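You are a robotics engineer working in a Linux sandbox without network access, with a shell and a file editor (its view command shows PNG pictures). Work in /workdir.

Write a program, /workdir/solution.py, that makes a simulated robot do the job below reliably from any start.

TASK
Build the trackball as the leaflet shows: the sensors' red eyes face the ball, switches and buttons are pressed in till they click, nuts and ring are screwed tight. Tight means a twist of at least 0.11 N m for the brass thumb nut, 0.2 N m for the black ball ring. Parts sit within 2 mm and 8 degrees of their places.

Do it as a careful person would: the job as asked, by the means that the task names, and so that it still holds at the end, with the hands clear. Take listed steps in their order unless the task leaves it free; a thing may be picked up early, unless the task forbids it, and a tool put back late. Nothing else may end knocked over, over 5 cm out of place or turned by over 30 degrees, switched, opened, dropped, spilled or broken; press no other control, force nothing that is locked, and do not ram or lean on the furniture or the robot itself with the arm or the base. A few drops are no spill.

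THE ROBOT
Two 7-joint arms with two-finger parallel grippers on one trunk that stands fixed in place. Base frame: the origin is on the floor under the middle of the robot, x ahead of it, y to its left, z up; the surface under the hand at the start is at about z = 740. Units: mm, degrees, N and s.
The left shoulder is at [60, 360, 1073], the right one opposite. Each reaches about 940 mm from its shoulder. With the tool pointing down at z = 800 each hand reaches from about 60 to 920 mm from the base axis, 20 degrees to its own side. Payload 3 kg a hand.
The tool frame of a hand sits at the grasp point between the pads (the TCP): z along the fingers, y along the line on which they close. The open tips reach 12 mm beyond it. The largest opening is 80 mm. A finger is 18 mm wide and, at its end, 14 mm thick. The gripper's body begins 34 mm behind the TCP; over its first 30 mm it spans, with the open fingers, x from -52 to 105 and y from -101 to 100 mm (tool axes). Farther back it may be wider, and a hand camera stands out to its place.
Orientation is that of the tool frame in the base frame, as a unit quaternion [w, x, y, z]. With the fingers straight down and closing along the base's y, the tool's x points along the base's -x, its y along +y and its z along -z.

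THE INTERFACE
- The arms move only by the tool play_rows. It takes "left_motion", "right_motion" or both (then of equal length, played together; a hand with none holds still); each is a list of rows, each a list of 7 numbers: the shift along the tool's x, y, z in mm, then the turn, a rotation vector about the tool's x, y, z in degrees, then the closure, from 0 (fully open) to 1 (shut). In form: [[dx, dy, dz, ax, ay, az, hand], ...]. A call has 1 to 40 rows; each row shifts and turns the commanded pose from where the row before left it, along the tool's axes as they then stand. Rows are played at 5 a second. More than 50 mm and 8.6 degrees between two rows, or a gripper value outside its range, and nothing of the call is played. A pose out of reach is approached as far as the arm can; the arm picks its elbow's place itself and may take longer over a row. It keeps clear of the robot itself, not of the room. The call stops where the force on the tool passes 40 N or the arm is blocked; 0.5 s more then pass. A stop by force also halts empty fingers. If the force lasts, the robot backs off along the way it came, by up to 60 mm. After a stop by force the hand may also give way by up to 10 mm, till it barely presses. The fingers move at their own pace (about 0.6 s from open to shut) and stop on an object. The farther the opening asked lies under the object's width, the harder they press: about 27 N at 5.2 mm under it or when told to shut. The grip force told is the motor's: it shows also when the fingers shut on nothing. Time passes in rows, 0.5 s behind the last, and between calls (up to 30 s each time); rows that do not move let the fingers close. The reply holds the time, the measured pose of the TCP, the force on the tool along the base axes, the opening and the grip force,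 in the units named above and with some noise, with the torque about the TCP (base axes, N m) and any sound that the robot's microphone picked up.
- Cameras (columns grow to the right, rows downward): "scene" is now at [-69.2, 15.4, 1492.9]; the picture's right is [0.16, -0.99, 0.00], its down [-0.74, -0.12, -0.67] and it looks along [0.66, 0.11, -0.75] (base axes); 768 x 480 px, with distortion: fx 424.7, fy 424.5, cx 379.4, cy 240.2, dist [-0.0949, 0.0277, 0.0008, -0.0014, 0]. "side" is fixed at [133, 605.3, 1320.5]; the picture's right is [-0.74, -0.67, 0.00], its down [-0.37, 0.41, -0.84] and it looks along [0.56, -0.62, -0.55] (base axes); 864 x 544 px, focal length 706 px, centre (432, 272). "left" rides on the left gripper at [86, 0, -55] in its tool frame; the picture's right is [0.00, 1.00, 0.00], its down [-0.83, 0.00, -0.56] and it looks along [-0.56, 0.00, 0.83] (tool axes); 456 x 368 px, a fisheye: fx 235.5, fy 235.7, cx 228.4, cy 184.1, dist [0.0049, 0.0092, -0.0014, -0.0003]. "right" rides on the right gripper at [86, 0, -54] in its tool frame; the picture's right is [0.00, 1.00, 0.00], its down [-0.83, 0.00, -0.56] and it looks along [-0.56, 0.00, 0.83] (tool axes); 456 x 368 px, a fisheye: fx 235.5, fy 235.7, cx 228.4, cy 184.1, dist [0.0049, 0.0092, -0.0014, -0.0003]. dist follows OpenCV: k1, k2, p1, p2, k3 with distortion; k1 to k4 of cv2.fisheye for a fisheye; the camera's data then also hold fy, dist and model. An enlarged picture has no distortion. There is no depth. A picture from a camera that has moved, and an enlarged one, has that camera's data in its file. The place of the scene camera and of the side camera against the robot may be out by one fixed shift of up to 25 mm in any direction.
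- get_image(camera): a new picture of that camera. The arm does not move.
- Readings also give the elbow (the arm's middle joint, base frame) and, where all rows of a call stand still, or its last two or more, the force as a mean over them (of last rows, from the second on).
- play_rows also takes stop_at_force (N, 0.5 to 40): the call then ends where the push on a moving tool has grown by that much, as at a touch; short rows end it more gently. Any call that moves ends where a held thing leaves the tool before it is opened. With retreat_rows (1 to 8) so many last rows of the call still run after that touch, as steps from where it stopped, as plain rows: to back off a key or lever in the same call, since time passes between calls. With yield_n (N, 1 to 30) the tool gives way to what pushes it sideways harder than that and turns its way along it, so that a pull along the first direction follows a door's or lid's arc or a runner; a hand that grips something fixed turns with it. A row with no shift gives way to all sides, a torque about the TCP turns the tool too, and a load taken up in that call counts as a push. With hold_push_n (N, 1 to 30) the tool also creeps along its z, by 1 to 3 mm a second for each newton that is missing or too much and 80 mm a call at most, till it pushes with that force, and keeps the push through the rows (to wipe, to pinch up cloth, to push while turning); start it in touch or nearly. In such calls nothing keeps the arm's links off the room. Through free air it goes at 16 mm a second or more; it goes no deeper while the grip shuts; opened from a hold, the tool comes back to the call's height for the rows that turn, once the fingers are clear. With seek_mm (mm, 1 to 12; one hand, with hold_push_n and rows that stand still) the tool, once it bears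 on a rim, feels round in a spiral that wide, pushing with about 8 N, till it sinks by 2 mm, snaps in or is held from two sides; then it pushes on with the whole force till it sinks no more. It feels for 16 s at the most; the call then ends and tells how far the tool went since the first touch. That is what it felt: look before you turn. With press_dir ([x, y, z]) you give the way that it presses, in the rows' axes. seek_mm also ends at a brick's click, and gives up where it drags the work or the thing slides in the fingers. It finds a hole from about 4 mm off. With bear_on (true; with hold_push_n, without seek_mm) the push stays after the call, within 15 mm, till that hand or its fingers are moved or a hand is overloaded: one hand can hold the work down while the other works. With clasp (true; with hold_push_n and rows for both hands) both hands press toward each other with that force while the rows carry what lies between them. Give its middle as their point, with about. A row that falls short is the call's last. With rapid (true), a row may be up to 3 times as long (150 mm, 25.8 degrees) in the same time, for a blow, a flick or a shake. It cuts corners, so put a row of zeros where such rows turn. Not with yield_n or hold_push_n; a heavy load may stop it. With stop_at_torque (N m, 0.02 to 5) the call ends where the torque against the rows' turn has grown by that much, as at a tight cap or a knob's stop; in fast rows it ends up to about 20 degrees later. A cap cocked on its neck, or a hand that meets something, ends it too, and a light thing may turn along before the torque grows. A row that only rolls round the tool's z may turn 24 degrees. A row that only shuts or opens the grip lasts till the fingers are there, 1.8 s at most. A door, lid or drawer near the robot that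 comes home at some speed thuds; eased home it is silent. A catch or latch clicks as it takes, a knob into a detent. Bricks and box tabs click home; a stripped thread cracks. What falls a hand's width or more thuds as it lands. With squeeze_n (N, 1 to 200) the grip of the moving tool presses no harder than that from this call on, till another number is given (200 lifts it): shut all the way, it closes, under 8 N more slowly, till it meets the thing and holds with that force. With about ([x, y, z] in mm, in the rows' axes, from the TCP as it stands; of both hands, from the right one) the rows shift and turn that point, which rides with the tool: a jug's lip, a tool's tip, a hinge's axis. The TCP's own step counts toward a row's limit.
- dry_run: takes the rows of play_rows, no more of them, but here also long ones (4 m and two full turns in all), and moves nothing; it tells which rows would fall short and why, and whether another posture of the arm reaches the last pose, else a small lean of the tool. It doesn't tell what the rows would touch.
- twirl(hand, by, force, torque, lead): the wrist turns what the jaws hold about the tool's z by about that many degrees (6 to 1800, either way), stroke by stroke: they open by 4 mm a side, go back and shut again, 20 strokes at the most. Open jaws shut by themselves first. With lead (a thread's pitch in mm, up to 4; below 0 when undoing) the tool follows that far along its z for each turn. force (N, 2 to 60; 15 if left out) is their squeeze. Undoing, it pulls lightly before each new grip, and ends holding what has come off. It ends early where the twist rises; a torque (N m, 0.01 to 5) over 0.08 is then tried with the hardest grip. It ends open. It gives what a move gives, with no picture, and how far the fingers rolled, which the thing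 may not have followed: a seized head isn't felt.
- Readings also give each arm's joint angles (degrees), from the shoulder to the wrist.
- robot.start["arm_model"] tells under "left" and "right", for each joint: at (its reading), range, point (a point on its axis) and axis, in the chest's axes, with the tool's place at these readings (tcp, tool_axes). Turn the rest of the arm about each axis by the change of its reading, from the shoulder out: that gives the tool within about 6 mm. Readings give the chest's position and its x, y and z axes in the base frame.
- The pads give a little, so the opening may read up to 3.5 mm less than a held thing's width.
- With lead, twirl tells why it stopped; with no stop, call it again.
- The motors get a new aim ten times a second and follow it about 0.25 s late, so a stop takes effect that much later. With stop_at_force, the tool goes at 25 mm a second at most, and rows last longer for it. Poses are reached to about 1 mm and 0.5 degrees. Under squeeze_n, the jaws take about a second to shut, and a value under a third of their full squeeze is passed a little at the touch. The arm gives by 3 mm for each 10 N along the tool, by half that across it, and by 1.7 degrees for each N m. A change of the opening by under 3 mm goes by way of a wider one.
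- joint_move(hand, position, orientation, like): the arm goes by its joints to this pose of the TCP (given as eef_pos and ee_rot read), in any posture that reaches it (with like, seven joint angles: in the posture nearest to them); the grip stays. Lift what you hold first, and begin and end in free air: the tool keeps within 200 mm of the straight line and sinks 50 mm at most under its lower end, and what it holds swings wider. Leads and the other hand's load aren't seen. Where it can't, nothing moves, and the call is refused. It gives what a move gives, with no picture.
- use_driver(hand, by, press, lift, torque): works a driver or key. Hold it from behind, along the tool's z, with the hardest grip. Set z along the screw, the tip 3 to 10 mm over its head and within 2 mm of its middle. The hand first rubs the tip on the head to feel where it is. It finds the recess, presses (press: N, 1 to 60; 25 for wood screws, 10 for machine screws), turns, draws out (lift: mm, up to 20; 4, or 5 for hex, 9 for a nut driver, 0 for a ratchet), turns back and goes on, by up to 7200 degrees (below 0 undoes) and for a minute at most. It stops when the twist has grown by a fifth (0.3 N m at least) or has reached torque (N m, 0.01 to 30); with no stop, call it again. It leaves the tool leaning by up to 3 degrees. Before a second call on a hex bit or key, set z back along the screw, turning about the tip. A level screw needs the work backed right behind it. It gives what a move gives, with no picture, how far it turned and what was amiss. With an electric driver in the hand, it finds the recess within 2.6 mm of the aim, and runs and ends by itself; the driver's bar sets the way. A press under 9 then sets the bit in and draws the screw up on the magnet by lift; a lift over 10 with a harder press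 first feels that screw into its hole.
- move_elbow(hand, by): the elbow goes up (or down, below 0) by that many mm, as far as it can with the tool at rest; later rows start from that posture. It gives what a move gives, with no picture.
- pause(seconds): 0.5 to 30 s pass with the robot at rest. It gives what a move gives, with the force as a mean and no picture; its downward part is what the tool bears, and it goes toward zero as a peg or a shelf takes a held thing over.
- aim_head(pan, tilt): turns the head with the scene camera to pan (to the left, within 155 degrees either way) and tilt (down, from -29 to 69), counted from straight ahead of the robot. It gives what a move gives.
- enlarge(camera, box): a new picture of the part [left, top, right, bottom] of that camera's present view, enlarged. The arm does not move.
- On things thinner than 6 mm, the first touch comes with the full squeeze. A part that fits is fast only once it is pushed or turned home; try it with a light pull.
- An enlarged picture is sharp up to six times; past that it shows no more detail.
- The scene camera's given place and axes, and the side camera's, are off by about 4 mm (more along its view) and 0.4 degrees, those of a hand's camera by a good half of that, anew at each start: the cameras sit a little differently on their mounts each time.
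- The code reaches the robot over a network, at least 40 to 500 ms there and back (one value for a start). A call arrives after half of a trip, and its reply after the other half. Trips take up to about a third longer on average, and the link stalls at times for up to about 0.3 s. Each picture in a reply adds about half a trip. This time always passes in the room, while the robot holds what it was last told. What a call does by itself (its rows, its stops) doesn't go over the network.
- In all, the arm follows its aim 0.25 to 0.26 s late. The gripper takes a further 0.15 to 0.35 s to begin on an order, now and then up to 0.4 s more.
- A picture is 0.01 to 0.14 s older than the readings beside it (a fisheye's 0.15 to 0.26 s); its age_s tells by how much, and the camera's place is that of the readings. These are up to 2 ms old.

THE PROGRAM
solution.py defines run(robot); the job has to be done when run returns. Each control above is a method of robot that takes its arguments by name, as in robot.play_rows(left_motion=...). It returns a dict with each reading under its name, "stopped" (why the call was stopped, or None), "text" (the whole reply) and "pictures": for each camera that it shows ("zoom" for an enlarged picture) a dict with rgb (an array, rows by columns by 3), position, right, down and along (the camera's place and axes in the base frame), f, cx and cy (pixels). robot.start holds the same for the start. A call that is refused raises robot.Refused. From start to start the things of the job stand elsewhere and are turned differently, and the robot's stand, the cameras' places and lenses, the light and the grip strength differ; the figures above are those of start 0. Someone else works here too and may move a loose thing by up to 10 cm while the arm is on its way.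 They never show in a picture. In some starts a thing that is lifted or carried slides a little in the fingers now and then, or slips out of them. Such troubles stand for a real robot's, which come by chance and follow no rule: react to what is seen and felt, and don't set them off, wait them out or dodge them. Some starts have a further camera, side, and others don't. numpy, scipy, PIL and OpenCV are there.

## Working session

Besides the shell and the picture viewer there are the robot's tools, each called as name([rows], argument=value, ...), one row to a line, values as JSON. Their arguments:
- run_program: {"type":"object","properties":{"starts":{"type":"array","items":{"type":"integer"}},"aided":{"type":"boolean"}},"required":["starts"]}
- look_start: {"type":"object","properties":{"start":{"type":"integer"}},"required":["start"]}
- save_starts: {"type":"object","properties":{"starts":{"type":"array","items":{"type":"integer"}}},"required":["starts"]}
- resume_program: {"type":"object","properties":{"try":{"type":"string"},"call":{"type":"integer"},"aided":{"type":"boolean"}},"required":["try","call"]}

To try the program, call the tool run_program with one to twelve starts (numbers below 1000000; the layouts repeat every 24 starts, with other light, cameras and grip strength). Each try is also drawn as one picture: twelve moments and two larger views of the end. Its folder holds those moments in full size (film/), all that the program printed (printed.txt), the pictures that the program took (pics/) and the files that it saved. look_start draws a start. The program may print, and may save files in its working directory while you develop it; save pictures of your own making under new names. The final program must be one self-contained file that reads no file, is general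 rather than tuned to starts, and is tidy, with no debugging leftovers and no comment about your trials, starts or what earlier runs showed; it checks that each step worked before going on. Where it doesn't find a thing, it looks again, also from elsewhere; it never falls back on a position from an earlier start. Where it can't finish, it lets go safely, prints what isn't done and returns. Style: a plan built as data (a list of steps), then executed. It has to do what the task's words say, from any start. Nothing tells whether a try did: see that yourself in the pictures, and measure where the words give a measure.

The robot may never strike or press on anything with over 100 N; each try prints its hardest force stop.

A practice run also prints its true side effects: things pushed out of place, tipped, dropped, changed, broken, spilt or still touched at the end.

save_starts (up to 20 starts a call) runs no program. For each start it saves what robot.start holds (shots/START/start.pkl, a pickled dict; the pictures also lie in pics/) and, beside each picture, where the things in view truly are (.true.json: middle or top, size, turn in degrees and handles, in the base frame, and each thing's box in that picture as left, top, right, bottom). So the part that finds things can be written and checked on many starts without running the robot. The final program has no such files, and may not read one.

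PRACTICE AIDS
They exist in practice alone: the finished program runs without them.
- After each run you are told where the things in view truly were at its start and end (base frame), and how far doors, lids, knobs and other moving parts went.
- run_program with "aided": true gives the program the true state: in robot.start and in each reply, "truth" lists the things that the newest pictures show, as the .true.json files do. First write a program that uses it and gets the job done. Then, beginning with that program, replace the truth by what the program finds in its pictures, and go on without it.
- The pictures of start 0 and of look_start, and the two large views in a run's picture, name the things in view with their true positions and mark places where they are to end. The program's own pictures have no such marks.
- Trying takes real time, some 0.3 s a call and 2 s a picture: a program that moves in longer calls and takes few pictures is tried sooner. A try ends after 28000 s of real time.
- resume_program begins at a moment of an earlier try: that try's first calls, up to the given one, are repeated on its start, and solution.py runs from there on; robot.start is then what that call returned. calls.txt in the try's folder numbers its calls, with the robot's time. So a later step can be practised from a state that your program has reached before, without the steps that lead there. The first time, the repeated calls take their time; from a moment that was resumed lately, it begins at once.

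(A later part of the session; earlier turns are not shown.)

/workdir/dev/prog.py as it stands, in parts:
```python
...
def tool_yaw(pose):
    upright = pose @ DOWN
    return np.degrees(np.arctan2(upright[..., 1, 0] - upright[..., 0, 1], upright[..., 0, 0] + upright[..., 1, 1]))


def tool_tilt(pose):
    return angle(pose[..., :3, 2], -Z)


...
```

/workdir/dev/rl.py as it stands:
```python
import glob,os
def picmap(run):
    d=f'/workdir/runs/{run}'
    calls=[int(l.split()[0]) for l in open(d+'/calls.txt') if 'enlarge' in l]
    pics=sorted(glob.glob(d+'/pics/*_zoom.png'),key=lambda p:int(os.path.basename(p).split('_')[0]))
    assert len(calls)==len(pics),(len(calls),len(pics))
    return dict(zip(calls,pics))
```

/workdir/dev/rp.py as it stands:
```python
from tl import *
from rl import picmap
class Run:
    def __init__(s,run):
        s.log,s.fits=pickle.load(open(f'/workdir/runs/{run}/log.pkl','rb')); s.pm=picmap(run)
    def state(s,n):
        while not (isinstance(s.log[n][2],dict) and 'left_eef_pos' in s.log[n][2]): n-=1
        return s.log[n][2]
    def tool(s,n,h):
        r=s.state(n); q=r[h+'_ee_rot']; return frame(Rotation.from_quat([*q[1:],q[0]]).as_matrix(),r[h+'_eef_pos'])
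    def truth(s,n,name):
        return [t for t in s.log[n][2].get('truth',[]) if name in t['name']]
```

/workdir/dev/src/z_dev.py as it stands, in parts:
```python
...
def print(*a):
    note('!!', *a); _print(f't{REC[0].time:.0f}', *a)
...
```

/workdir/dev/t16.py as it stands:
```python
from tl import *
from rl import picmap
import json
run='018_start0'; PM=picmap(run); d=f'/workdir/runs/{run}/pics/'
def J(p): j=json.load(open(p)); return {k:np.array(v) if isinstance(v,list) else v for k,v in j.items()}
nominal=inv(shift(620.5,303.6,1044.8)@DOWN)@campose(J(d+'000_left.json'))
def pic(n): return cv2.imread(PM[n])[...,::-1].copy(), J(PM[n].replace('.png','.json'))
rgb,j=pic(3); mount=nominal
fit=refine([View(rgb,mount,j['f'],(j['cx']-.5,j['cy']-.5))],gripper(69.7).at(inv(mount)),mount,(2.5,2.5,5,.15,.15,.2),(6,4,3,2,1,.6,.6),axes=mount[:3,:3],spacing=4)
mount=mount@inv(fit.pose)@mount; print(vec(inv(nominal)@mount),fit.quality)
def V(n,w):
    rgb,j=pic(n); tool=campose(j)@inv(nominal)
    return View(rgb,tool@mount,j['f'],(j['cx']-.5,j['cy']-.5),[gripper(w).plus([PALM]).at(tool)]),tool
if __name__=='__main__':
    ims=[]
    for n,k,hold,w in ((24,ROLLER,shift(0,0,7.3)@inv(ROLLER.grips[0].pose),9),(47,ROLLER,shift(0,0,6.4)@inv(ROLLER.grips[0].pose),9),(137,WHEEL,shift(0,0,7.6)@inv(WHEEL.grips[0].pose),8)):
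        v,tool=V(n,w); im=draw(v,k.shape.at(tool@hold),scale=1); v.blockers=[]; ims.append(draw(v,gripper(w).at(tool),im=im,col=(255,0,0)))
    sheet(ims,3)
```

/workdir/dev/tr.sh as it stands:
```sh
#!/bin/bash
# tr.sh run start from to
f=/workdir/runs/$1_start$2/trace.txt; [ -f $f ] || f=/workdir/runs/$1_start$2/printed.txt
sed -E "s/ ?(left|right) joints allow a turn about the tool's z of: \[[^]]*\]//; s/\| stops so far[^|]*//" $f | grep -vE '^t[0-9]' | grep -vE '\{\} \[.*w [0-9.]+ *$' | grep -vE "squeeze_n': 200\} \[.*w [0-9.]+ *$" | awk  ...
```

```bash
cd /workdir/dev; cat > t22.py <<'E'
# rotation of nuts and ring in each stroke, from the truth
from rp import *
for run in sys.argv[1:]:
    R=Run(run); print('==',run); line=''; 
    for n,(name,k,r) in enumerate(R.log):
        if name=='play_rows' and 'stop_at_torque' in k and isinstance(r,dict):
            h='left' if 'left_motion' in k else 'right'; T=R.tool(n,h)
            def near(n):
                c=[t for t in R.log[n][2].get('truth',[]) if ('nut' in t['name'] or 'ring' in t['name']) and norm(np.array(t['centre'][:2])-T[:2,3])<6]
                return c[0] if c else None
            a,b=near(n-1),near(n)
            if not a or not b: line+=' ?'; continue
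            d=(tool_yaw(R.tool(n-1,h))-tool_yaw(T)+10)%360-10; e=(a['yaw']-b['yaw']+10)%360-10
            key=(b['name'],round(T[0,3]/10),round(T[1,3]/10))
            if line=='' or norm(T[:2,3]-last)>10: line+=f"\n {b['name'][-4:]} @{n}"
            last=T[:2,3]; line+=f" {e:.0f}/{d:.0f}"+(f"!{k['stop_at_torque']}" if r['stopped'] else '')
    print(line[1:])
E
python3 t22.py 020_start{0,1,2,3,4,7}; grep -n "!!\|40\.\|force on the tool passed\|elbow" ../runs/020_start3/trace.txt | grep -v "stop_at\|stock\|goal\|recogn\|chassis q\|grasp\|load\|sits\|put down" | cut -c1-260
```

```text
== 020_start0
  nut @249 290/289 299/300 299/300 301/300 298/300 299/300 300/300 73/74!0.06 12/18!0.13 1/3!0.13
  nut @316 297/297 297/300 298/300 300/300 299/300 297/300 299/300 75/71!0.06 13/17!0.13 2/2!0.13
  nut @385 286/287 298/300 300/300 300/300 299/300 299/300 300/300 73/76!0.06 17/27!0.13 1/2!0.13
 ring @479 268/268 226/225!0.1 46/47!0.42
== 020_start1
  nut @313 287/289 296/300 299/300 301/300 296/300 298/300 300/300 80/80!0.06 16/16!0.13 2/13!0.13
  nut @380 293/296 300/300 300/300 297/300 299/300 300/300 297/300 68/77!0.06 17/27!0.13 2/2!0.13
  nut @449 286/288 294/300 298/300 300/301 299/300 298/300 299/300 83/82!0.06 12/11!0.13 2/2!0.13
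 ring @544 180/179 280/280!0.1 73/74!0.42
== 020_start2
  nut @306 290/290 300/300 300/300 301/300 300/300 295/299 300/300 75/73!0.06 13/13!0.13 0/2!0.13
  nut @374 296/297 300/300 301/301 299/300 300/300 300/300 299/300 57/64!0.06 21/21!0.13 1/1!0.13
  nut @441 287/288 300/300 299/300 300/300 300/300 298/300 299/300 78/74!0.06 10/14!0.13 2/2!0.13
 ring @564 148/148!0.1 101/100 104/105!0.1 100/100 42/42!0.1 44/46!0.42
== 020_start3
  nut @331 287/287 300/300 298/301 299/300 301/301 298/300 299/300 72/80!0.06 17/17!0.13 2/2!0.13
  nut @398 289/289 300/300 298/300 299/300 300/300 298/300 299/300 74/73!0.06 14/16!0.13 2/2!0.13
  nut @466 295/295 297/299 300/300 302/300 298/300 298/300 300/300 156/156!0.06 12/13!0.13 4/3!0.13
 ring @562 277/277 91/91!0.1 84/84!0.42 76/75!0.1 18/19!0.42
== 020_start4
  nut @250 288/290 299/300 300/300 297/300 300/300 300/300 298/300 91/97!0.06 21/21!0.13 2/2!0.13
  nut @334 295/296 298/300 300/301 301/300 299/300 300/300 300/301 55/64!0.06 22/22!0.13 2/2!0.13
  nut @403 285/287 298/301 300/300 300/300 299/300 300/300 300/300 72/76!0.06 18/19!0.13 1/2!0.13
 ring @495 270/270 212/212!0.1 58/61!0.42
== 020_start7
  nut @246 294/295 295/300 293/300 300/300 300/300 298/300 297/300 83/94!0.06 17/20!0.13 1/1!0.13
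  nut @313 287/288 294/300 299/300 301/300 296/300 299/300 300/300 86/86!0.06 14/13!0.13 3/2!0.13
  nut @382 297/295 298/301 295/300 294/300 299/301 301/300 296/300 81/87!0.06 13/13!0.13 6/6!0.13
 ring @476 172/172 271/271 77/77!0.1 16/21!0.42
72:[140 t236]     elbow {'hand': 'left', 'by': 150} [280.1, 230.3, 1276.0] left hand out of reach, approached as far as the arm can: row 1
328:[553 t1043]     elbow {'hand': 'right', 'by': 150} [314.9, -299.4, 1267.1] right hand out of reach, approached as far as the arm can: row 1
345:[577 t1087] !! ball ring: the chassis is not where it was
376:[636 t1205]     elbow {'hand': 'left', 'by': 150} [265.2, 287.8, 1315.5] left hand out of reach, approached as far as the arm can: row 1
403:[666 t1258] !! The trackball is built.
```

```bash
cd /workdir/dev; ./tr.sh 020 3 545 610 260 | sed -E "s/'//g; s/stopped in row/STOP/; s/\((left|right) hand\)//" | cut -c1-220; grep -n "passe\|overload\|blocked" ../runs/020_start3/trace.txt | cut -c1-400
```

```text
[548 t1030]      r {stop_at_force: 6} [767.3, -294.2, 759.6] F [-0.3, -0.1, -0.6] Tz 0.01 w 73.4 
[551 t1034]   load True q0.87 [-1.96 -0.03  6.74] w 57.3 tilt 0.4
[553 t1043]     elbow {hand: right, by: 150} [314.9, -299.4, 1267.1] right hand out of reach, approached as far as the arm can: row 1
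[554 t1043]   load True q0.86 [-1.96 -0.05  6.8 ] w 57.3 tilt 0.3
[555 t1043]   chassis q0.79 226 [631.12 -80.94 759.23  -0.     0.01   1.51]
[555 t1043]   goal [659.07 -79.76 796.5 ] tilt 0.6 off [ 0.33  0.46 39.8 ]
[557 t1047]      r {stop_at_force: 6} [658.7, -79.1, 807.0] F [0.0, 0.8, -0.2] Tz 0.0 w 57.3 
[558 t1047]   load True q0.63 [-2.03 -0.05  6.97] w 57.3 tilt 0.2
[559 t1047]   chassis q0.69 214 [630.95 -81.01 759.27  -0.02  -0.02   1.5 ]
[559 t1047]   goal [658.89 -79.84 796.75] tilt 0.4 off [-0.19  0.74 10.25]
[560 t1051]      r {stop_at_force: 5} [658.5, -80.0, 799.3] F [-0.1, -0.5, -0.7] Tz 0.0 w 57.3 STOP 6 : the force 
[562 t1057]      r {stop_at_torque: 0.1, hold_push_n: 4} [660.2, -77.2, 797.9] F [1.6, 5.2, 4.1] Tz -0.02 w 57.3 
[562 t1057]   rolled 277 wind -150
[566 t1065]      r {stop_at_force: 8} [656.6, -79.8, 797.5] F [-0.7, -0.1, 0.2] Tz -0.01 w 63.4 
[568 t1070]      r {stop_at_torque: 0.1, hold_push_n: 4} [658.3, -79.0, 797.1] F [-0.6, 0.1, 0.4] Tz 0.03 w 57.8 STOP 8 : the torque grew by the amount asked; the commanded pose is now the measured one
[568 t1070]   rolled 285 wind 43
[572 t1076]      r {stop_at_force: 8} [656.5, -81.2, 797.4] F [0.6, -0.3, 0.8] Tz 0.03 w 63.7 
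[574 t1084]      r {stop_at_torque: 0.42, hold_push_n: 12} [659.3, -75.8, 797.3] F [0.9, 0.9, -0.5] Tz -0.03 w 57.6 STOP 30 : the torque grew by the amount asked; the commanded pose is now the measured one
[574 t1084]   rolled 100 wind 50
[577 t1087] !! ball ring: the chassis is not where it was
[577 t1087] == recover ball ring
[587 t1098] stock True [634.95 -78.97 759.39  -0.    -0.    -3.84] [(button, 539, 216, 0.97), (button, 637, 254, 0.95)]
[587 t1098] == fit ball ring
[591 t1112]   chassis q0.68 400 [635.96 -78.57 759.38  -0.01  -0.    -3.95]
[595 t1121]      r {stop_at_force: 8} [660.6, -78.7, 798.3] F [1.1, 0.2, 0.1] Tz 0.0 w 63.3 
[597 t1125]      r {stop_at_torque: 0.1, hold_push_n: 4} [661.3, -78.7, 797.9] F [0.3, -1.5, -0.3] Tz 0.02 w 57.4 STOP 7 : the torque grew by the amount asked; the commanded pose is now the measured one
[597 t1125]   rolled 280 wind 54
[601 t1131]      r {stop_at_force: 8} [662.1, -80.8, 797.2] F [0.2, 0.0, -0.7] Tz 0.05 w 63.9 
[603 t1137]      r {stop_at_torque: 0.42, hold_push_n: 12} [661.6, -79.6, 797.1] F [-0.6, 0.9, -0.3] Tz -0.12 w 58.0 STOP 8 : the torque grew by the amount asked; the commanded pose is now the measured one
[603 t1137]   rolled 100 wind 111
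[607 t1141]   chassis q0.81 468 [637.58 -77.82 759.12   0.    -0.04  -4.15]
[607 t1141]   sits ball ring True q0.88 118 [-0.24 -0.04  0.26  0.35  0.44  0.  ]
[607 t1141] == fit button 1
78:[152 t261]      l {'stop_at_force': 6} [446.0, -52.8, 755.2] F [0.3, -0.2, 0.3] Tz 0.02 w 24.3 stopped in row 5 (left hand): the force on the tool passed its limit at 40 N (the readings are from after the stop); the commanded pose is now the measured one
```

```bash
cd /workdir/dev; ./tr.sh 020 2 495 595 260 | sed -E "s/'//g; s/stopped in row/STOP/; s/\((left|right) hand\)//" | cut -c1-200
```

```text
[496 t879]      l {stop_at_force: 6} [703.2, 279.1, 774.7] F [-0.8, -0.3, -0.5] Tz -0.01 w 59.6 
[499 t882]   load True q0.48 [0.6  0.04 6.  ] w 42.9 tilt 0.0
[501 t886]   load False q0.42 [0.6  0.04 6.  ] w 42.9 tilt 0.0
[501 t886] !! ball: the ball has shifted in the fingers
[501 t886] == recover ball
[505 t894]      l {stop_at_force: 4} [607.8, -104.7, 774.5] F [0.1, 0.0, -0.9] Tz -0.01 w 42.9 STOP 8 : the force 
[507 t896]   put down [ 607.15 -104.62  768.51]
[517 t904] stock True [634.04  20.12 759.4   -0.     0.     1.05] [(ball, 608, -102, 0.93), (ring, 720, -109, 0.95), (button, 576, 328, 0.96), (button, 760, 19, 0.71)]
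[517 t904] == fit ball
[521 t921]   swivel right 108 tilt 0 bend 37
[522 t921]   recognise ball 2 q0.92 [ 606.58 -104.7   769.04] tilt 0
[523 t921]   grasp right c1 [ 606.58 -104.7   775.04] tilt0 wind5 w44 op60 direct True
[524 t925]   swivel right 113 tilt 0 bend 32
[527 t928]      r {stop_at_force: 6} [606.7, -104.4, 774.6] F [0.0, 0.4, 0.2] Tz -0.03 w 60.4 
[530 t931]   load True q0.65 [-0.29 -0.04  4.9 ] w 42.7 tilt 0.0
[531 t934]   swivel right 93 tilt 0 bend 49
[532 t934]   load True q0.63 [-0.55 -0.14  4.83] w 42.7 tilt 0.0
[533 t934]   chassis q0.78 268 [633.58  19.24 759.43  -0.02   0.03   0.98]
[533 t934]   goal [659.31  19.21 791.25] tilt 0.2 off [-0.11  1.79 55.05]
[535 t940]      r {stop_at_force: 6} [659.8, 18.7, 808.5] F [-0.8, -0.7, -0.6] Tz 0.0 w 42.7 
[536 t940]   load True q0.63 [-0.53 -0.04  4.8 ] w 42.7 tilt 0.0
[537 t940]   chassis q0.79 190 [633.76  19.38 759.47  -0.     0.01   0.98]
[537 t940]   goal [659.58  19.34 791.27] tilt 0.2 off [ 0.22 -0.64 17.23]
[538 t943]      r {stop_at_force: 5} [660.3, 18.6, 800.8] F [0.5, -1.4, 1.5] Tz 0.03 w 42.7 
[541 t946]   chassis q0.84 313 [633.79  19.2  759.46   0.01   0.03   1.11]
[541 t946]   sits ball True q0.80 52 [-0.1   0.22 -0.54 -0.   -0.   -0.  ]
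[541 t946] == fit ball ring
[542 t950]   swivel right 99 tilt 0 bend 47
[545 t955]   recognise ring 2 q0.82 [ 716.85 -108.92  752.27] tilt 1
[546 t955]   grasp right c1 [ 716.77 -109.    760.47] tilt1 wind-94 w58 op74 direct True
[550 t963]      r {stop_at_force: 6} [717.4, -109.7, 759.9] F [0.2, -1.3, 2.1] Tz 0.0 w 73.8 
[553 t966]   load True q0.65 [-0.05  0.08  7.13] w 57.5 tilt 0.7
[555 t977]     elbow {hand: right, by: 150} [320.0, -245.5, 1236.3] right hand out of reach, approached as far as the arm can: row 1
[556 t977]   load True q0.78 [ 0.22 -0.02  6.43] w 57.5 tilt 1.3
[557 t977]   chassis q0.75 224 [634.64  19.75 759.44   0.01  -0.03   1.14]
[557 t977]   goal [660.3   20.2  796.38] tilt 1.0 off [-0.7  -1.2  41.42]
[559 t982]      r {stop_at_force: 6} [660.5, 20.2, 805.5] F [0.9, -0.4, 0.0] Tz 0.04 w 57.5 
[560 t982]   load True q0.65 [0.38 0.02 6.44] w 57.5 tilt 0.3
[561 t982]   chassis q0.64 227 [634.44  20.2  759.44  -0.01  -0.03   0.87]
[561 t982]   goal [659.89  20.53 796.38] tilt 1.3 off [ 0.61 -0.33  9.12]
[562 t985]      r {stop_at_force: 5} [659.8, 20.5, 798.7] F [-0.2, -0.2, 0.1] Tz 0.0 w 57.5 STOP 6 : the force 
[564 t990]      r {stop_at_torque: 0.1, hold_push_n: 4} [660.8, 20.5, 797.7] F [0.1, -0.3, 0.7] Tz 0.02 w 57.5 STOP 12 : the torque grew by the amount asked; the commanded pose is now the measured one
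[564 t990]   rolled 269 wind -29
[568 t996]      r {stop_at_force: 8} [660.4, 20.5, 798.2] F [-0.9, -0.2, 0.5] Tz 0.04 w 63.1 
[570 t1005]      r {stop_at_torque: 0.42, hold_push_n: 12} [660.4, 20.2, 797.7] F [-1.7, -3.2, 12.5] Tz 0.02 w 57.4 
[570 t1005]   rolled 100 wind 30
[572 t1008]      r {stop_at_torque: 0.1, hold_push_n: 4} [660.5, 20.1, 797.3] F [0.6, 1.8, -0.1] Tz 0.05 w 57.4 STOP 9 : the torque grew by the amount asked; the commanded pose is now the measured one
[572 t1008]   rolled 180 wind -75
[576 t1015]      r {stop_at_force: 8} [660.2, 20.3, 797.6] F [-0.5, -0.1, 0.0] Tz -0.02 w 63.3 
[578 t1024]      r {stop_at_torque: 0.42, hold_push_n: 12} [660.5, 20.7, 797.2] F [-5.0, -3.8, 11.3] Tz -0.03 w 57.3 
[578 t1024]   rolled 100 wind 30
[580 t1026]      r {stop_at_torque: 0.1, hold_push_n: 4} [660.4, 21.1, 797.4] F [-1.4, -0.9, -0.1] Tz 0.01 w 57.6 STOP 5 : the torque grew by the amount asked; the commanded pose is now the measured o
[580 t1026]   rolled 180 wind -12
[584 t1032]      r {stop_at_force: 8} [661.1, 20.1, 798.6] F [0.0, -0.2, -0.2] Tz 0.02 w 63.5 
[586 t1040]      r {stop_at_torque: 0.42, hold_push_n: 12} [661.4, 20.4, 798.9] F [1.0, 0.7, -0.1] Tz -0.18 w 57.6 STOP 18 : the torque grew by the amount asked; the commanded pose is now the measured
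[586 t1040]   rolled 100 wind 84
[589 t1043]   chassis q0.74 431 [634.62  20.16 759.24  -0.03  -0.04   1.12]
[589 t1043]   sits ball ring True q0.71 141 [-0.07  0.04  0.34  0.17  0.5  -0.  ]
[589 t1043] == fit button 1
[593 t1054]   recognise button 2 q0.97 [758.23  18.44 755.73] tilt 0
[594 t1054]     dry left hand would fall short: row 5, 6, 7, 8, 9 (row 5: the arm would meet the other arm; short by 6.0 mm and 0.0 degrees; no clear posture reaches the 
[595 t1054]     dry left hand would fall short: row 5, 6, 7, 8, 9 (row 5: the arm would meet the other arm; short by 6.0 mm and 0.0 degrees; no clear posture reaches the 
```

```bash
cd /workdir/dev; cat > t23.py <<'E'
from rp import *
for run in sys.argv[1:]:
    R=Run(run); print('==',run); tot=0
    for n,(name,k,r) in enumerate(R.log):
        if name=='play_rows' and k.get('stop_at_torque') in (0.1,0.42):
            h='left' if 'left_motion' in k else 'right'; T=R.tool(n,h); T0=R.tool(n-1,h)
            g=lambda n,w:R.truth(n,w)[0]
            c0,c1=g(n-1,'cover'),g(n,'cover'); r0,r1=g(n-1,'ring'),g(n,'ring')
            e=((r0['yaw']-c0['yaw'])-(r1['yaw']-c1['yaw'])+10)%360-10; tot+=e
            print(n,k['stop_at_torque'],bool(r['stopped']),'finger bearing %.0f -> %.0f'%tuple((tool_yaw(t)+90-(c['yaw']+90)+90)%180-90 for t,c in ((T0,c0),(T,c1))),'turned',e,'tot',tot,'cover',c0['centre'],c0['yaw'],'->',c1['centre'],c1['yaw'],'ring',r1['centre'],r1['tilt'],'tcp',T[:3,3],'tilt %.1f'%tool_tilt(T))
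E
python3 t23.py 020_start{0,1,2,3,4,7}
```

```text
== 020_start0
479 0.1 False finger bearing -75 -> 17 turned 268.0 tot 268.0 cover [631.0, 19.0, 774.0] -90.0 -> [631.0, 19.0, 774.0] -90.0 ring [657.0, 19.0, 791.0] 0 tcp [657.   19.1 799.3] tilt 0.6
485 0.1 True finger bearing -68 -> 67 turned 226.0 tot 494.0 cover [631.0, 19.0, 774.0] -90.0 -> [631.0, 19.0, 774.0] -90.0 ring [657.0, 19.0, 790.0] 0 tcp [657.7  18.5 797.4] tilt 0.1
491 0.42 True finger bearing -68 -> 66 turned 46.0 tot 540.0 cover [631.0, 19.0, 774.0] -90.0 -> [631.0, 19.0, 774.0] -90.0 ring [657.0, 19.0, 790.0] 0 tcp [657.1  18.8 797.5] tilt 0.1
== 020_start1
544 0.1 False finger bearing 15 -> 15 turned 180.0 tot 180.0 cover [635.0, 20.0, 774.0] -88.0 -> [635.0, 20.0, 774.0] -88.0 ring [661.0, 20.0, 791.0] 0 tcp [660.5  20.6 798.5] tilt 1.2
550 0.1 True finger bearing -64 -> 16 turned 280.0 tot 460.0 cover [635.0, 20.0, 774.0] -89.0 -> [635.0, 20.0, 774.0] -89.0 ring [661.0, 20.0, 790.0] 0 tcp [660.5  20.6 797.2] tilt 0.1
556 0.42 True finger bearing -64 -> 42 turned 73.0 tot 533.0 cover [635.0, 20.0, 774.0] -89.0 -> [635.0, 20.0, 774.0] -89.0 ring [661.0, 20.0, 790.0] 0 tcp [660.3  20.8 797.5] tilt 0.3
== 020_start2
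564 0.1 True finger bearing -75 -> -43 turned 148.0 tot 148.0 cover [635.0, 20.0, 774.0] -89.0 -> [634.0, 20.0, 774.0] -89.0 ring [660.0, 20.0, 791.0] 0 tcp [660.8  20.5 797.7] tilt 1.0
570 0.42 False finger bearing -64 -> 16 turned 101.0 tot 249.0 cover [634.0, 20.0, 774.0] -89.0 -> [635.0, 20.0, 774.0] -89.0 ring [661.0, 20.0, 791.0] 0 tcp [660.4  20.2 797.7] tilt 0.2
572 0.1 True finger bearing 16 -> -88 turned 104.0 tot 353.0 cover [635.0, 20.0, 774.0] -89.0 -> [635.0, 20.0, 774.0] -89.0 ring [661.0, 20.0, 791.0] 0 tcp [660.5  20.1 797.3] tilt 0.2
578 0.42 False finger bearing -64 -> 16 turned 100.0 tot 453.0 cover [634.0, 20.0, 774.0] -89.0 -> [635.0, 20.0, 774.0] -89.0 ring [661.0, 20.0, 790.0] 0 tcp [660.5  20.7 797.2] tilt 0.3
580 0.1 True finger bearing 16 -> -26 turned 42.0 tot 495.0 cover [635.0, 20.0, 774.0] -89.0 -> [634.0, 20.0, 774.0] -89.0 ring [660.0, 21.0, 790.0] 0 tcp [660.4  21.1 797.4] tilt 0.1
586 0.42 True finger bearing -64 -> 70 turned 44.0 tot 539.0 cover [634.0, 20.0, 774.0] -89.0 -> [635.0, 20.0, 774.0] -89.0 ring [660.0, 21.0, 790.0] 0 tcp [661.4  20.4 798.9] tilt 0.6
== 020_start3
562 0.1 False finger bearing -75 -> 12 turned 273.0 tot 273.0 cover [631.0, -81.0, 774.0] -88.0 -> [634.0, -78.0, 774.0] -92.0 ring [660.0, -79.0, 791.0] 0 tcp [660.2 -77.2 797.9] tilt 0.3
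568 0.1 True finger bearing -63 -> 28 turned 89.0 tot 362.0 cover [634.0, -78.0, 774.0] -92.0 -> [634.0, -81.0, 774.0] -94.0 ring [660.0, -83.0, 791.0] 0 tcp [658.3 -79.  797.1] tilt 0.0
574 0.42 True finger bearing -61 -> 35 turned 84.0 tot 446.0 cover [636.0, -78.0, 774.0] -94.0 -> [636.0, -78.0, 774.0] -94.0 ring [662.0, -80.0, 790.0] 0 tcp [659.3 -75.8 797.3] tilt 0.3
597 0.1 True finger bearing -66 -> 37 turned 77.0 tot 523.0 cover [636.0, -78.0, 774.0] -94.0 -> [636.0, -78.0, 774.0] -93.0 ring [662.0, -79.0, 790.0] 0 tcp [661.3 -78.7 797.9] tilt 0.3
603 0.42 True finger bearing -66 -> -85 turned 18.0 tot 541.0 cover [637.0, -78.0, 774.0] -94.0 -> [637.0, -78.0, 774.0] -94.0 ring [663.0, -80.0, 790.0] 0 tcp [661.6 -79.6 797.1] tilt 0.1
== 020_start4
495 0.1 False finger bearing -75 -> 15 turned 270.0 tot 270.0 cover [633.0, 19.0, 774.0] -88.0 -> [633.0, 19.0, 774.0] -88.0 ring [659.0, 20.0, 791.0] 0 tcp [659.   19.  798.5] tilt 0.2
501 0.1 True finger bearing -65 -> 84 turned 212.0 tot 482.0 cover [633.0, 19.0, 774.0] -88.0 -> [633.0, 19.0, 774.0] -88.0 ring [659.0, 20.0, 790.0] 0 tcp [659.   20.2 797.3] tilt 0.1
507 0.42 True finger bearing -65 -> 54 turned 58.0 tot 540.0 cover [633.0, 19.0, 774.0] -88.0 -> [633.0, 19.0, 774.0] -88.0 ring [659.0, 20.0, 790.0] 0 tcp [658.7  20.1 797.5] tilt 0.3
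== 020_start7
476 0.1 False finger bearing 16 -> 22 turned 174.0 tot 174.0 cover [632.0, 120.0, 774.0] -90.0 -> [633.0, 119.0, 774.0] -88.0 ring [659.0, 119.0, 791.0] 0 tcp [658.7 120.6 798.9] tilt 0.8
482 0.1 False finger bearing -68 -> 21 turned 271.0 tot 445.0 cover [633.0, 119.0, 774.0] -88.0 -> [633.0, 119.0, 774.0] -88.0 ring [659.0, 120.0, 790.0] 0 tcp [659.7 118.6 797.5] tilt 0.1
489 0.1 True finger bearing -68 -> 35 turned 77.0 tot 522.0 cover [633.0, 119.0, 774.0] -88.0 -> [633.0, 119.0, 774.0] -88.0 ring [659.0, 120.0, 790.0] 0 tcp [658.5 120.5 797.6] tilt 0.2
495 0.42 True finger bearing -68 -> -89 turned 16.0 tot 538.0 cover [635.0, 120.0, 774.0] -88.0 -> [635.0, 120.0, 774.0] -88.0 ring [661.0, 121.0, 790.0] 0 tcp [658.8 120.9 797.6] tilt 0.3
```

```bash
cd /workdir/dev; ./tr.sh 020 3 128 175 260 | sed -E "s/'//g; s/stopped in row/STOP/; s/\((left|right) hand\)//" | cut -c1-200; python3 - <<'E'
from rp import *
R=Run('020_start3')
for n in (150,151,152,153): 
    T=R.tool(n,'left'); print(n,R.log[n][0],T[:3,3],'z',T[:3,2],'y',T[:3,1],R.log[n][2].get('left_elbow'), [ (t['centre'],t['yaw'],t['tilt']) for t in R.truth(n,'switch')], R.truth(n,'cover')[:1])
print(np.round(R.log[152][1]['left_motion'],2))
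# ring totals over all calls
for s in (0,1,2,3,4,7):
    R=Run(f'020_start{s}'); prev=None; tot=0; out=[]
    for n in range(len(R.log)):
        if not isinstance(R.log[n][2],dict): continue
        r,c=R.truth(n,'ring'),R.truth(n,'cover')
        if r and c and abs(r[0]['centre'][2]-791)<=2 and norm(np.array(r[0]['centre'][:2])-c[0]['centre'][:2])<30:
            a=r[0]['yaw']-c[0]['yaw']
            if prev is not None:
                e=(prev-a+10)%360-10; tot+=e
                if e: out.append(f'{n}:{e:.0f}')
            prev=a
    print(s,tot,' '.join(out))
E
```

```text
[129 t218]   recognise switch 2 q0.96 [476.52  28.93 748.25] tilt 0
[130 t218]   grasp left c307 [501.96  23.13 752.54] tilt0 wind-95 w8 op24 direct False
[131 t225]   swivel left 122 tilt 0 bend 25
[134 t228]      l {stop_at_force: 6} [501.2, 24.8, 753.3] F [0.2, 0.1, 0.0] Tz 0.01 w 24.1 
[137 t231]   load True q0.80 [-2.06 -0.09  4.65] w 7.2 tilt 90.3
[140 t236]     elbow {hand: left, by: 150} [280.1, 230.3, 1276.0] left hand out of reach, approached as far as the arm can: row 1
[141 t238]      l {stop_at_force: 4} [457.6, -54.4, 753.5] F [0.1, -0.1, 0.0] Tz -0.02 w 7.2 STOP 8 : the force 
[143 t241]   put down [455.61 -53.79 748.86]
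[147 t251]   recognise sensor 2 q0.90 [456.04 -54.27 749.09] tilt 90
[148 t251]   grasp left c166 [447.35 -51.94 753.83] tilt30 wind77 w8 op24 direct False
[149 t258]   swivel left 100 tilt 30 bend -15
[152 t261]      l {stop_at_force: 6} [446.0, -52.8, 755.2] F [0.3, -0.2, 0.3] Tz 0.02 w 24.3 STOP 5 : the force on the tool passed its limit at 40 N (the readings are from after the stop); the command
[155 t264]   load True q0.91 [-5.5  -0.03 10.31] w 7.3 tilt 90.2
[158 t271]      l {stop_at_force: 4} [435.1, -56.4, 762.6] F [-0.3, 0.4, 0.6] Tz -0.01 w 7.3 STOP 8 : the force 
[160 t274]   put down [430.49 -55.21 751.93]
[165 t284]   recognise sensor 2 q0.97 [430.53 -55.25 750.92] tilt 1
[166 t284]   grasp left c1 [430.41 -55.31 766.42] tilt1 wind-12 w18 op34 direct True
[170 t294]      l {stop_at_force: 6} [431.5, -55.2, 764.3] F [-0.5, 0.3, -0.2] Tz 0.02 w 34.1 
[173 t297]   load True q0.97 [-0.65 -0.11 13.58] w 16.9 tilt 1.0
[175 t300]   load True q0.97 [-0.72 -0.11 13.69] w 16.9 tilt 0.3
150 enlarge [447.  -51.2 786.4] z [ 0.48 -0.12 -0.87] y [0.25 0.97 0.01] None [([477.0, 29.0, 749.0], -73.0, 0), ([731.0, 90.0, 755.0], 47.0, 0)] [{'name': 'trackball cover', 'centre': [618.0, -230.0, 762.0], 'size': [102.0, 158.0, 29.0], 'yaw': -90.0, 'tilt': 0, 'foot_top_z': [747.0, 776.0]}]
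151 play_rows [446.7 -50.8 771.3] z [ 0.48 -0.13 -0.87] y [ 0.25  0.97 -0.  ] [127.6, 101.5, 1260.8] [([477.0, 29.0, 749.0], -73.0, 0), ([731.0, 90.0, 755.0], 47.0, 0)] [{'name': 'trackball cover', 'centre': [618.0, -230.0, 762.0], 'size': [102.0, 158.0, 29.0], 'yaw': -90.0, 'tilt': 0, 'foot_top_z': [747.0, 776.0]}]
152 play_rows [446.  -52.8 755.2] z [ 0.48 -0.13 -0.87] y [ 0.26  0.97 -0.  ] [129.3, 95.2, 1251.4] [([477.0, 29.0, 749.0], -73.0, 0), ([731.0, 90.0, 755.0], 47.0, 0)] [{'name': 'trackball cover', 'centre': [618.0, -230.0, 762.0], 'size': [102.0, 158.0, 29.0], 'yaw': -90.0, 'tilt': 0, 'foot_top_z': [747.0, 776.0]}]
153 play_rows [446.1 -52.8 755.3] z [ 0.48 -0.13 -0.87] y [ 0.26  0.97 -0.  ] [129.3, 95.2, 1251.4] [([477.0, 29.0, 749.0], -73.0, 0), ([731.0, 90.0, 755.0], 47.0, 0)] [{'name': 'trackball cover', 'centre': [618.0, -230.0, 762.0], 'size': [102.0, 158.0, 29.0], 'yaw': -90.0, 'tilt': 0, 'foot_top_z': [747.0, 776.0]}]
[[ 1.75 -0.06  3.11  0.01 -0.    0.03  0.7 ]
 [ 1.75 -0.06  3.11  0.01 -0.    0.03  0.7 ]
 [ 1.75 -0.06  3.11  0.01 -0.    0.03  0.7 ]
 [ 1.75 -0.06  3.11  0.01 -0.    0.03  0.7 ]
 [ 1.75 -0.06  3.11  0.01 -0.    0.03  0.7 ]]
0 540.0 479:268 485:226 491:46
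1 533.0 544:180 549:-1 550:280 551:-1 555:1 556:73 557:1
2 539.0 564:148 570:101 572:104 578:100 580:42 586:44
3 540.0 562:273 568:89 572:-1 573:1 574:84 597:77 602:-1 603:18
4 540.0 495:270 501:212 507:58
7 539.0 476:174 482:271 489:77 495:16 496:1
```

```bash
cd /workdir/dev; cat pm2.py | head -20; for s in 1 2; do grep -B7 -A9 "no longer where" ../runs/020_start$s/trace.txt | cut -c1-200 | sed -E "s/'//g" | grep -v "swivel\|sits\|chassis q"; done; grep -B6 -A22 "held thing left" ../runs/020_start1/trace.txt | grep -v squeeze | cut -c1-220 | head -40
```

```text
import sys,cv2,numpy as np
from rl import picmap
run=sys.argv[1]; ims=[]; PM=picmap(run)
for n in sys.argv[2:]:
    im=cv2.imread(PM[int(n)]); im=cv2.resize(im,(456,456)); cv2.putText(im,n,(3,16),0,.55,(0,255,255),1,cv2.LINE_AA); ims.append(im)
c=3 if len(ims) in (3,5,6,9) else min(4,len(ims))
while len(ims)%c: ims.append(ims[0]*0)
cv2.imwrite('/tmp/m.png',np.vstack([np.hstack(ims[i:i+c]) for i in range(0,len(ims),c)]))
[606 t1258] == fit button 2
[611 t1273]   recognise button 2 q0.96 [495.19 362.09 749.48] tilt 0
[612 t1273]   grasp left c5 [495.16 362.07 760.98] tilt0 wind91 w28 op44 direct True
[614 t1280] !! button 2: the button is no longer where it was
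[614 t1280] == recover button 2
[626 t1291] stock True [635.93  19.1  759.39  -0.     0.     1.43] [(button, 465, 310, 0.94)]
[626 t1291] == fit button 2
[631 t1310]   recognise button 2 q0.97 [465.36 309.57 749.09] tilt 0
[632 t1310]   grasp left c1 [465.36 309.58 760.59] tilt0 wind-30 w28 op44 direct True
[636 t1320]      l {stop_at_force: 6} [465.3, 310.4, 760.0] F [-0.8, -0.6, -0.4] Tz 0.0 w 44.0 
[639 t1323]   load True q0.92 [-0.51 -0.06 11.36] w 26.5 tilt 0.8
[641 t1327]   load True q0.90 [-0.49 -0.01 11.35] w 26.5 tilt 0.1
[151 t237]   goal [598.59  20.15 794.13] tilt 0.3 off [-0.09  0.45 23.77]
[152 t241]      l {stop_at_force: 5} [598.5, 20.1, 794.3] F [0.1, -0.1, 0.7] Tz 0.01 w 8.0 stopped in row 13 (left hand): the force 
[155 t244] == fit switch 1
[159 t253]   recognise switch 2 q0.97 [661.82 188.23 755.48] tilt 0
[160 t253]   grasp left c13 [661.83 188.25 766.48] tilt0 wind-26 w10 op26 direct True
[162 t260] !! switch 1: the switch is no longer where it was
[162 t260] == recover switch 1
[174 t270] stock True [633.08  20.43 759.39   0.    -0.     0.11] [(cover, 524, -143, 0.99), (ball, 706, 281, 0.9), (ring, 720, -108, 0.96), (button, 578, 328, 0.95), (button, 758, 19, 0.71)
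[174 t270] == fit switch 1
[179 t290]   recognise switch 2 q0.92 [571.05 169.75 755.88] tilt 0
[180 t290]   grasp left c25 [571.01 169.82 766.88] tilt0 wind-14 w10 op26 direct True
[184 t298]      l {stop_at_force: 6} [570.8, 170.6, 766.9] F [-0.7, 0.4, 0.1] Tz 0.03 w 26.0 
[187 t301]   load True q0.96 [-0.28 -0.08 11.44] w 9.1 tilt 1.1
[189 t304]   load True q0.94 [-0.28 -0.08 11.42] w 9.1 tilt 0.2
[246 t478]   sits cover True q0.97 297 [-0.01 -0.02 -0.11 -0.07 -0.13  0.06]
[246 t478] == fit thumb nut 1
[250 t489]   recognise nut 2 q0.95 [729.88 178.17 756.13] tilt 0
[251 t489]   grasp left c1 [729.87 178.11 767.63] tilt0 wind5 w18 op34 direct True
[255 t498]      l {'stop_at_force': 6} [730.0, 178.5, 767.6] F [0.3, 0.5, -0.1] Tz 0.01 w 33.4 
[258 t502]   load True q0.95 [ 0.56 -0.07 11.22] w 16.7 tilt 0.3
[259 t506]      l {} [639.7, 90.1, 838.4] F [-0.7, -1.3, 0.5] Tz -0.02 w 0.0 stopped in row 12 (left hand): the held thing left the tool; the commanded pose is now the measured one
[259 t506] !! thumb nut 1: the left hand was stopped: stopped in row 12 (left hand): the held thing left the tool; the commanded pose is now the measured one
[259 t506] == recover thumb nut 1
[271 t516] stock True [632.31  18.71 759.38  -0.     0.     0.27] [('ball', 779, 260, 0.83), ('ring', 680, -191, 0.81), ('button', 495, 362, 0.91), ('button', 508, 21, 0.84), ('nut', 611, -217, 0.98), ('nut', 683, 131, 0
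[271 t516] == fit thumb nut 1
[278 t540]   recognise nut 2 q0.94 [681.32 131.8  756.28] tilt 1
[279 t540]   grasp left c117 [681.21 131.71 769.18] tilt1 wind61 w18 op34 direct False
[283 t552]      l {'stop_at_force': 6} [682.2, 132.1, 768.6] F [0.7, 0.4, -0.1] Tz 0.03 w 33.6 
[286 t555]   load True q0.95 [ 0.55  0.01 12.07] w 16.5 tilt 0.7
[289 t562]      l {'stop_at_force': 4} [455.3, 121.0, 761.2] F [0.5, 0.2, 0.6] Tz -0.04 w 16.9 stopped in row 7 (left hand): the force 
[291 t565]   put down [454.83 121.1  749.12]
[295 t574]   recognise nut 2 q0.96 [454.45 121.2  748.87] tilt 0
[296 t574]   grasp left c1 [454.42 121.16 760.37] tilt0 wind-18 w18 op34 direct True
[300 t583]      l {'stop_at_force': 6} [455.8, 120.5, 759.3] F [0.3, 0.7, 0.3] Tz -0.01 w 33.8 
[303 t587]   load True q0.92 [ 0.2  -0.04 10.39] w 16.3 tilt 0.4
[305 t594]   load True q0.95 [ 0.51 -0.07 11.1 ] w 16.8 tilt 0.1
[306 t594]   chassis q0.86 224 [631.91  20.4  759.52  -0.02   0.01   0.47]
[306 t594]   goal [565.09  20.32 805.13] tilt 0.2 off [ 0.31 -2.52 44.97]
[308 t599]      l {'stop_at_force': 6} [564.9, 18.7, 817.0] F [0.3, 0.3, 0.4] Tz -0.03 w 16.8 
[309 t599]   load True q0.94 [ 0.58 -0.06 11.08] w 16.8 tilt 0.2
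[310 t599]   chassis q0.89 188 [631.39  20.19 759.55  -0.01   0.02   0.51]
[310 t599]   goal [564.63  20.1  805.15] tilt 0.2 off [ 0.27 -1.4  11.85]
[311 t602]      l {'stop_at_force': 5} [564.7, 21.1, 810.2] F [-0.1, -0.5, 0.7] Tz 0.0 w 16.8 stopped in row 6 (left hand): the force 
[313 t608]      l {'stop_at_torque': 0.06, 'hold_push_n': 4} [564.3, 20.9, 809.3] F [-1.8, 0.2, 3.8] Tz -0.01 w 16.8 
```

```bash
cd /workdir/dev; python3 pm2.py 020_start2 499 501 530 536 541 557; cat tl.py | head -40; cat t17.py
```

```text
import sys, pickle, time; sys.path.insert(0,'/workdir/dev')
from prog import *
np.set_printoptions(precision=2, suppress=True, linewidth=200)
def load(s, run='016'): return pickle.load(open(f'/workdir/runs/{run}_start{s}/log.pkl','rb'))
def toolpose(e):
    h=e['cam']; q=e['state'][h+'_ee_rot']
    return frame(Rotation.from_quat([*q[1:],q[0]]).as_matrix(), e['state'][h+'_eef_pos'])
def campose(pic):
    R=np.c_[pic['right'],pic['down'],pic['along']]
    return frame(Rotation.from_matrix(R).as_matrix(), pic['position'])
def rawview(e, fix=np.eye(4), blockers=()):
    p=e['pic']; return View(p['rgb'], campose(p)@fix, p['f'], (p['cx']-.5,p['cy']-.5), blockers)
def draw(view, shape, scenery=(), scale=1, spacing=5, im=None, col=(0,0,255)):
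    if im is None: im=cv2.resize(np.ascontiguousarray(view.rgb[...,::-1]).clip(0,255).astype(np.uint8),None,fx=scale,fy=scale,interpolation=cv2.INTER_CUBIC)
    P,n,w=outline(view,shape,[*view.blockers,*scenery],spacing)
    if len(P):
        uv=view.project(P); off,ok=find_edges(view,uv,n,w,3); good=ok&(abs(off)<0.8+0.2*view.scale(P))
        for p,g in zip(uv,good): cv2.circle(im,tuple(np.round(((p+.5)*scale-.5)*16).astype(int)),14,(0,255,0) if g else col,-1,cv2.LINE_AA,4)
    return im
def sheet(ims, cols, path='/tmp/m.png', size=None):
    ims=[cv2.resize(i,(size,size),interpolation=cv2.INTER_AREA) if size else i for i in ims]
    while len(ims)%cols: ims.append(ims[0]*0)
    cv2.imwrite(path,np.vstack([np.hstack(ims[i:i+cols]) for i in range(0,len(ims),cols)]))
def label(im,t): cv2.putText(im,t,(3,16),0,.55,(0,255,255),1,cv2.LINE_AA); return im
def vec(T): return np.r_[T[:3,3],rotation_vector(T)]
def chassis_truth(L):
    w=[t for e in L[:12] for t in e['state'].get('truth',[]) if 'wheel' in t['name']][0]
    return shift(w['centre'][0]-98.7,w['centre'][1]-118,759.4)
def hulldist(uv, pts):
    h=uv[cv2.convexHull(uv.astype(np.float32),returnPoints=False)[:,0]]
    t=np.roll(h,-1,0)-h; L=norm(t,axis=1); ok=L>1e-4; n=t[ok,::-1]*(1,-1)/L[ok,None]
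    return (pts@n.T-(h[ok]*n).sum(1)).max(1)
def tune(items, shapefn, x, free, reaches, prior=None, verbose=True):
    """items: list of (view, pose, arg); shapefn(x,arg) -> list of (points,tone). Returns tuned x."""
    x=dict(x)
    for reach in reaches:
        obs=[]
        for v,T,arg in items:
            S=Shape(shapefn(x,arg)).at(T); P,n,w=outline(v,S,v.blockers,5)
            if not len(P): continue
from t16 import *
def fitload(v,k,tool,hold,slide=0,swung=0,reaches=(1,.6,.6)):
    return refine([v],k.shape,shift(z=-slide)@tool@about(6*Z,turn(Y,swung))@hold,(.5,.3,.7,.7,2,1),reaches,(),tool[:3,:3],spacing=5)
ims=[]
for n,k,w in ((24,ROLLER,9),(26,ROLLER,9),(29,ROLLER,9),(47,ROLLER,9),(49,ROLLER,9),(52,ROLLER,9),(67,ROLLER,8.6),(72,ROLLER,8.6),(137,WHEEL,8),(139,WHEEL,8),(142,WHEEL,8)):
    g=k.grips[0]; hold=shift(0,0,g.depth)@inv(g.pose); v,tool=V(n,w); f=fitload(v,k,tool,hold)
    print(n,k.name,'q%.2f'%f.quality,f.total,vec(inv(tool)@f.pose@inv(hold)@shift(*hold[:3,3])),[(s,a,round(fitload(v,k,tool,hold,s,a,(1.5,1,.6,.6)).quality,2)) for s,a in ((3,0),(6,0),(-3,0),(0,12),(0,-12))])
    if n in (24,47,137): ims.append(draw(v,k.shape.at(f.pose)))
sheet(ims,3)
```

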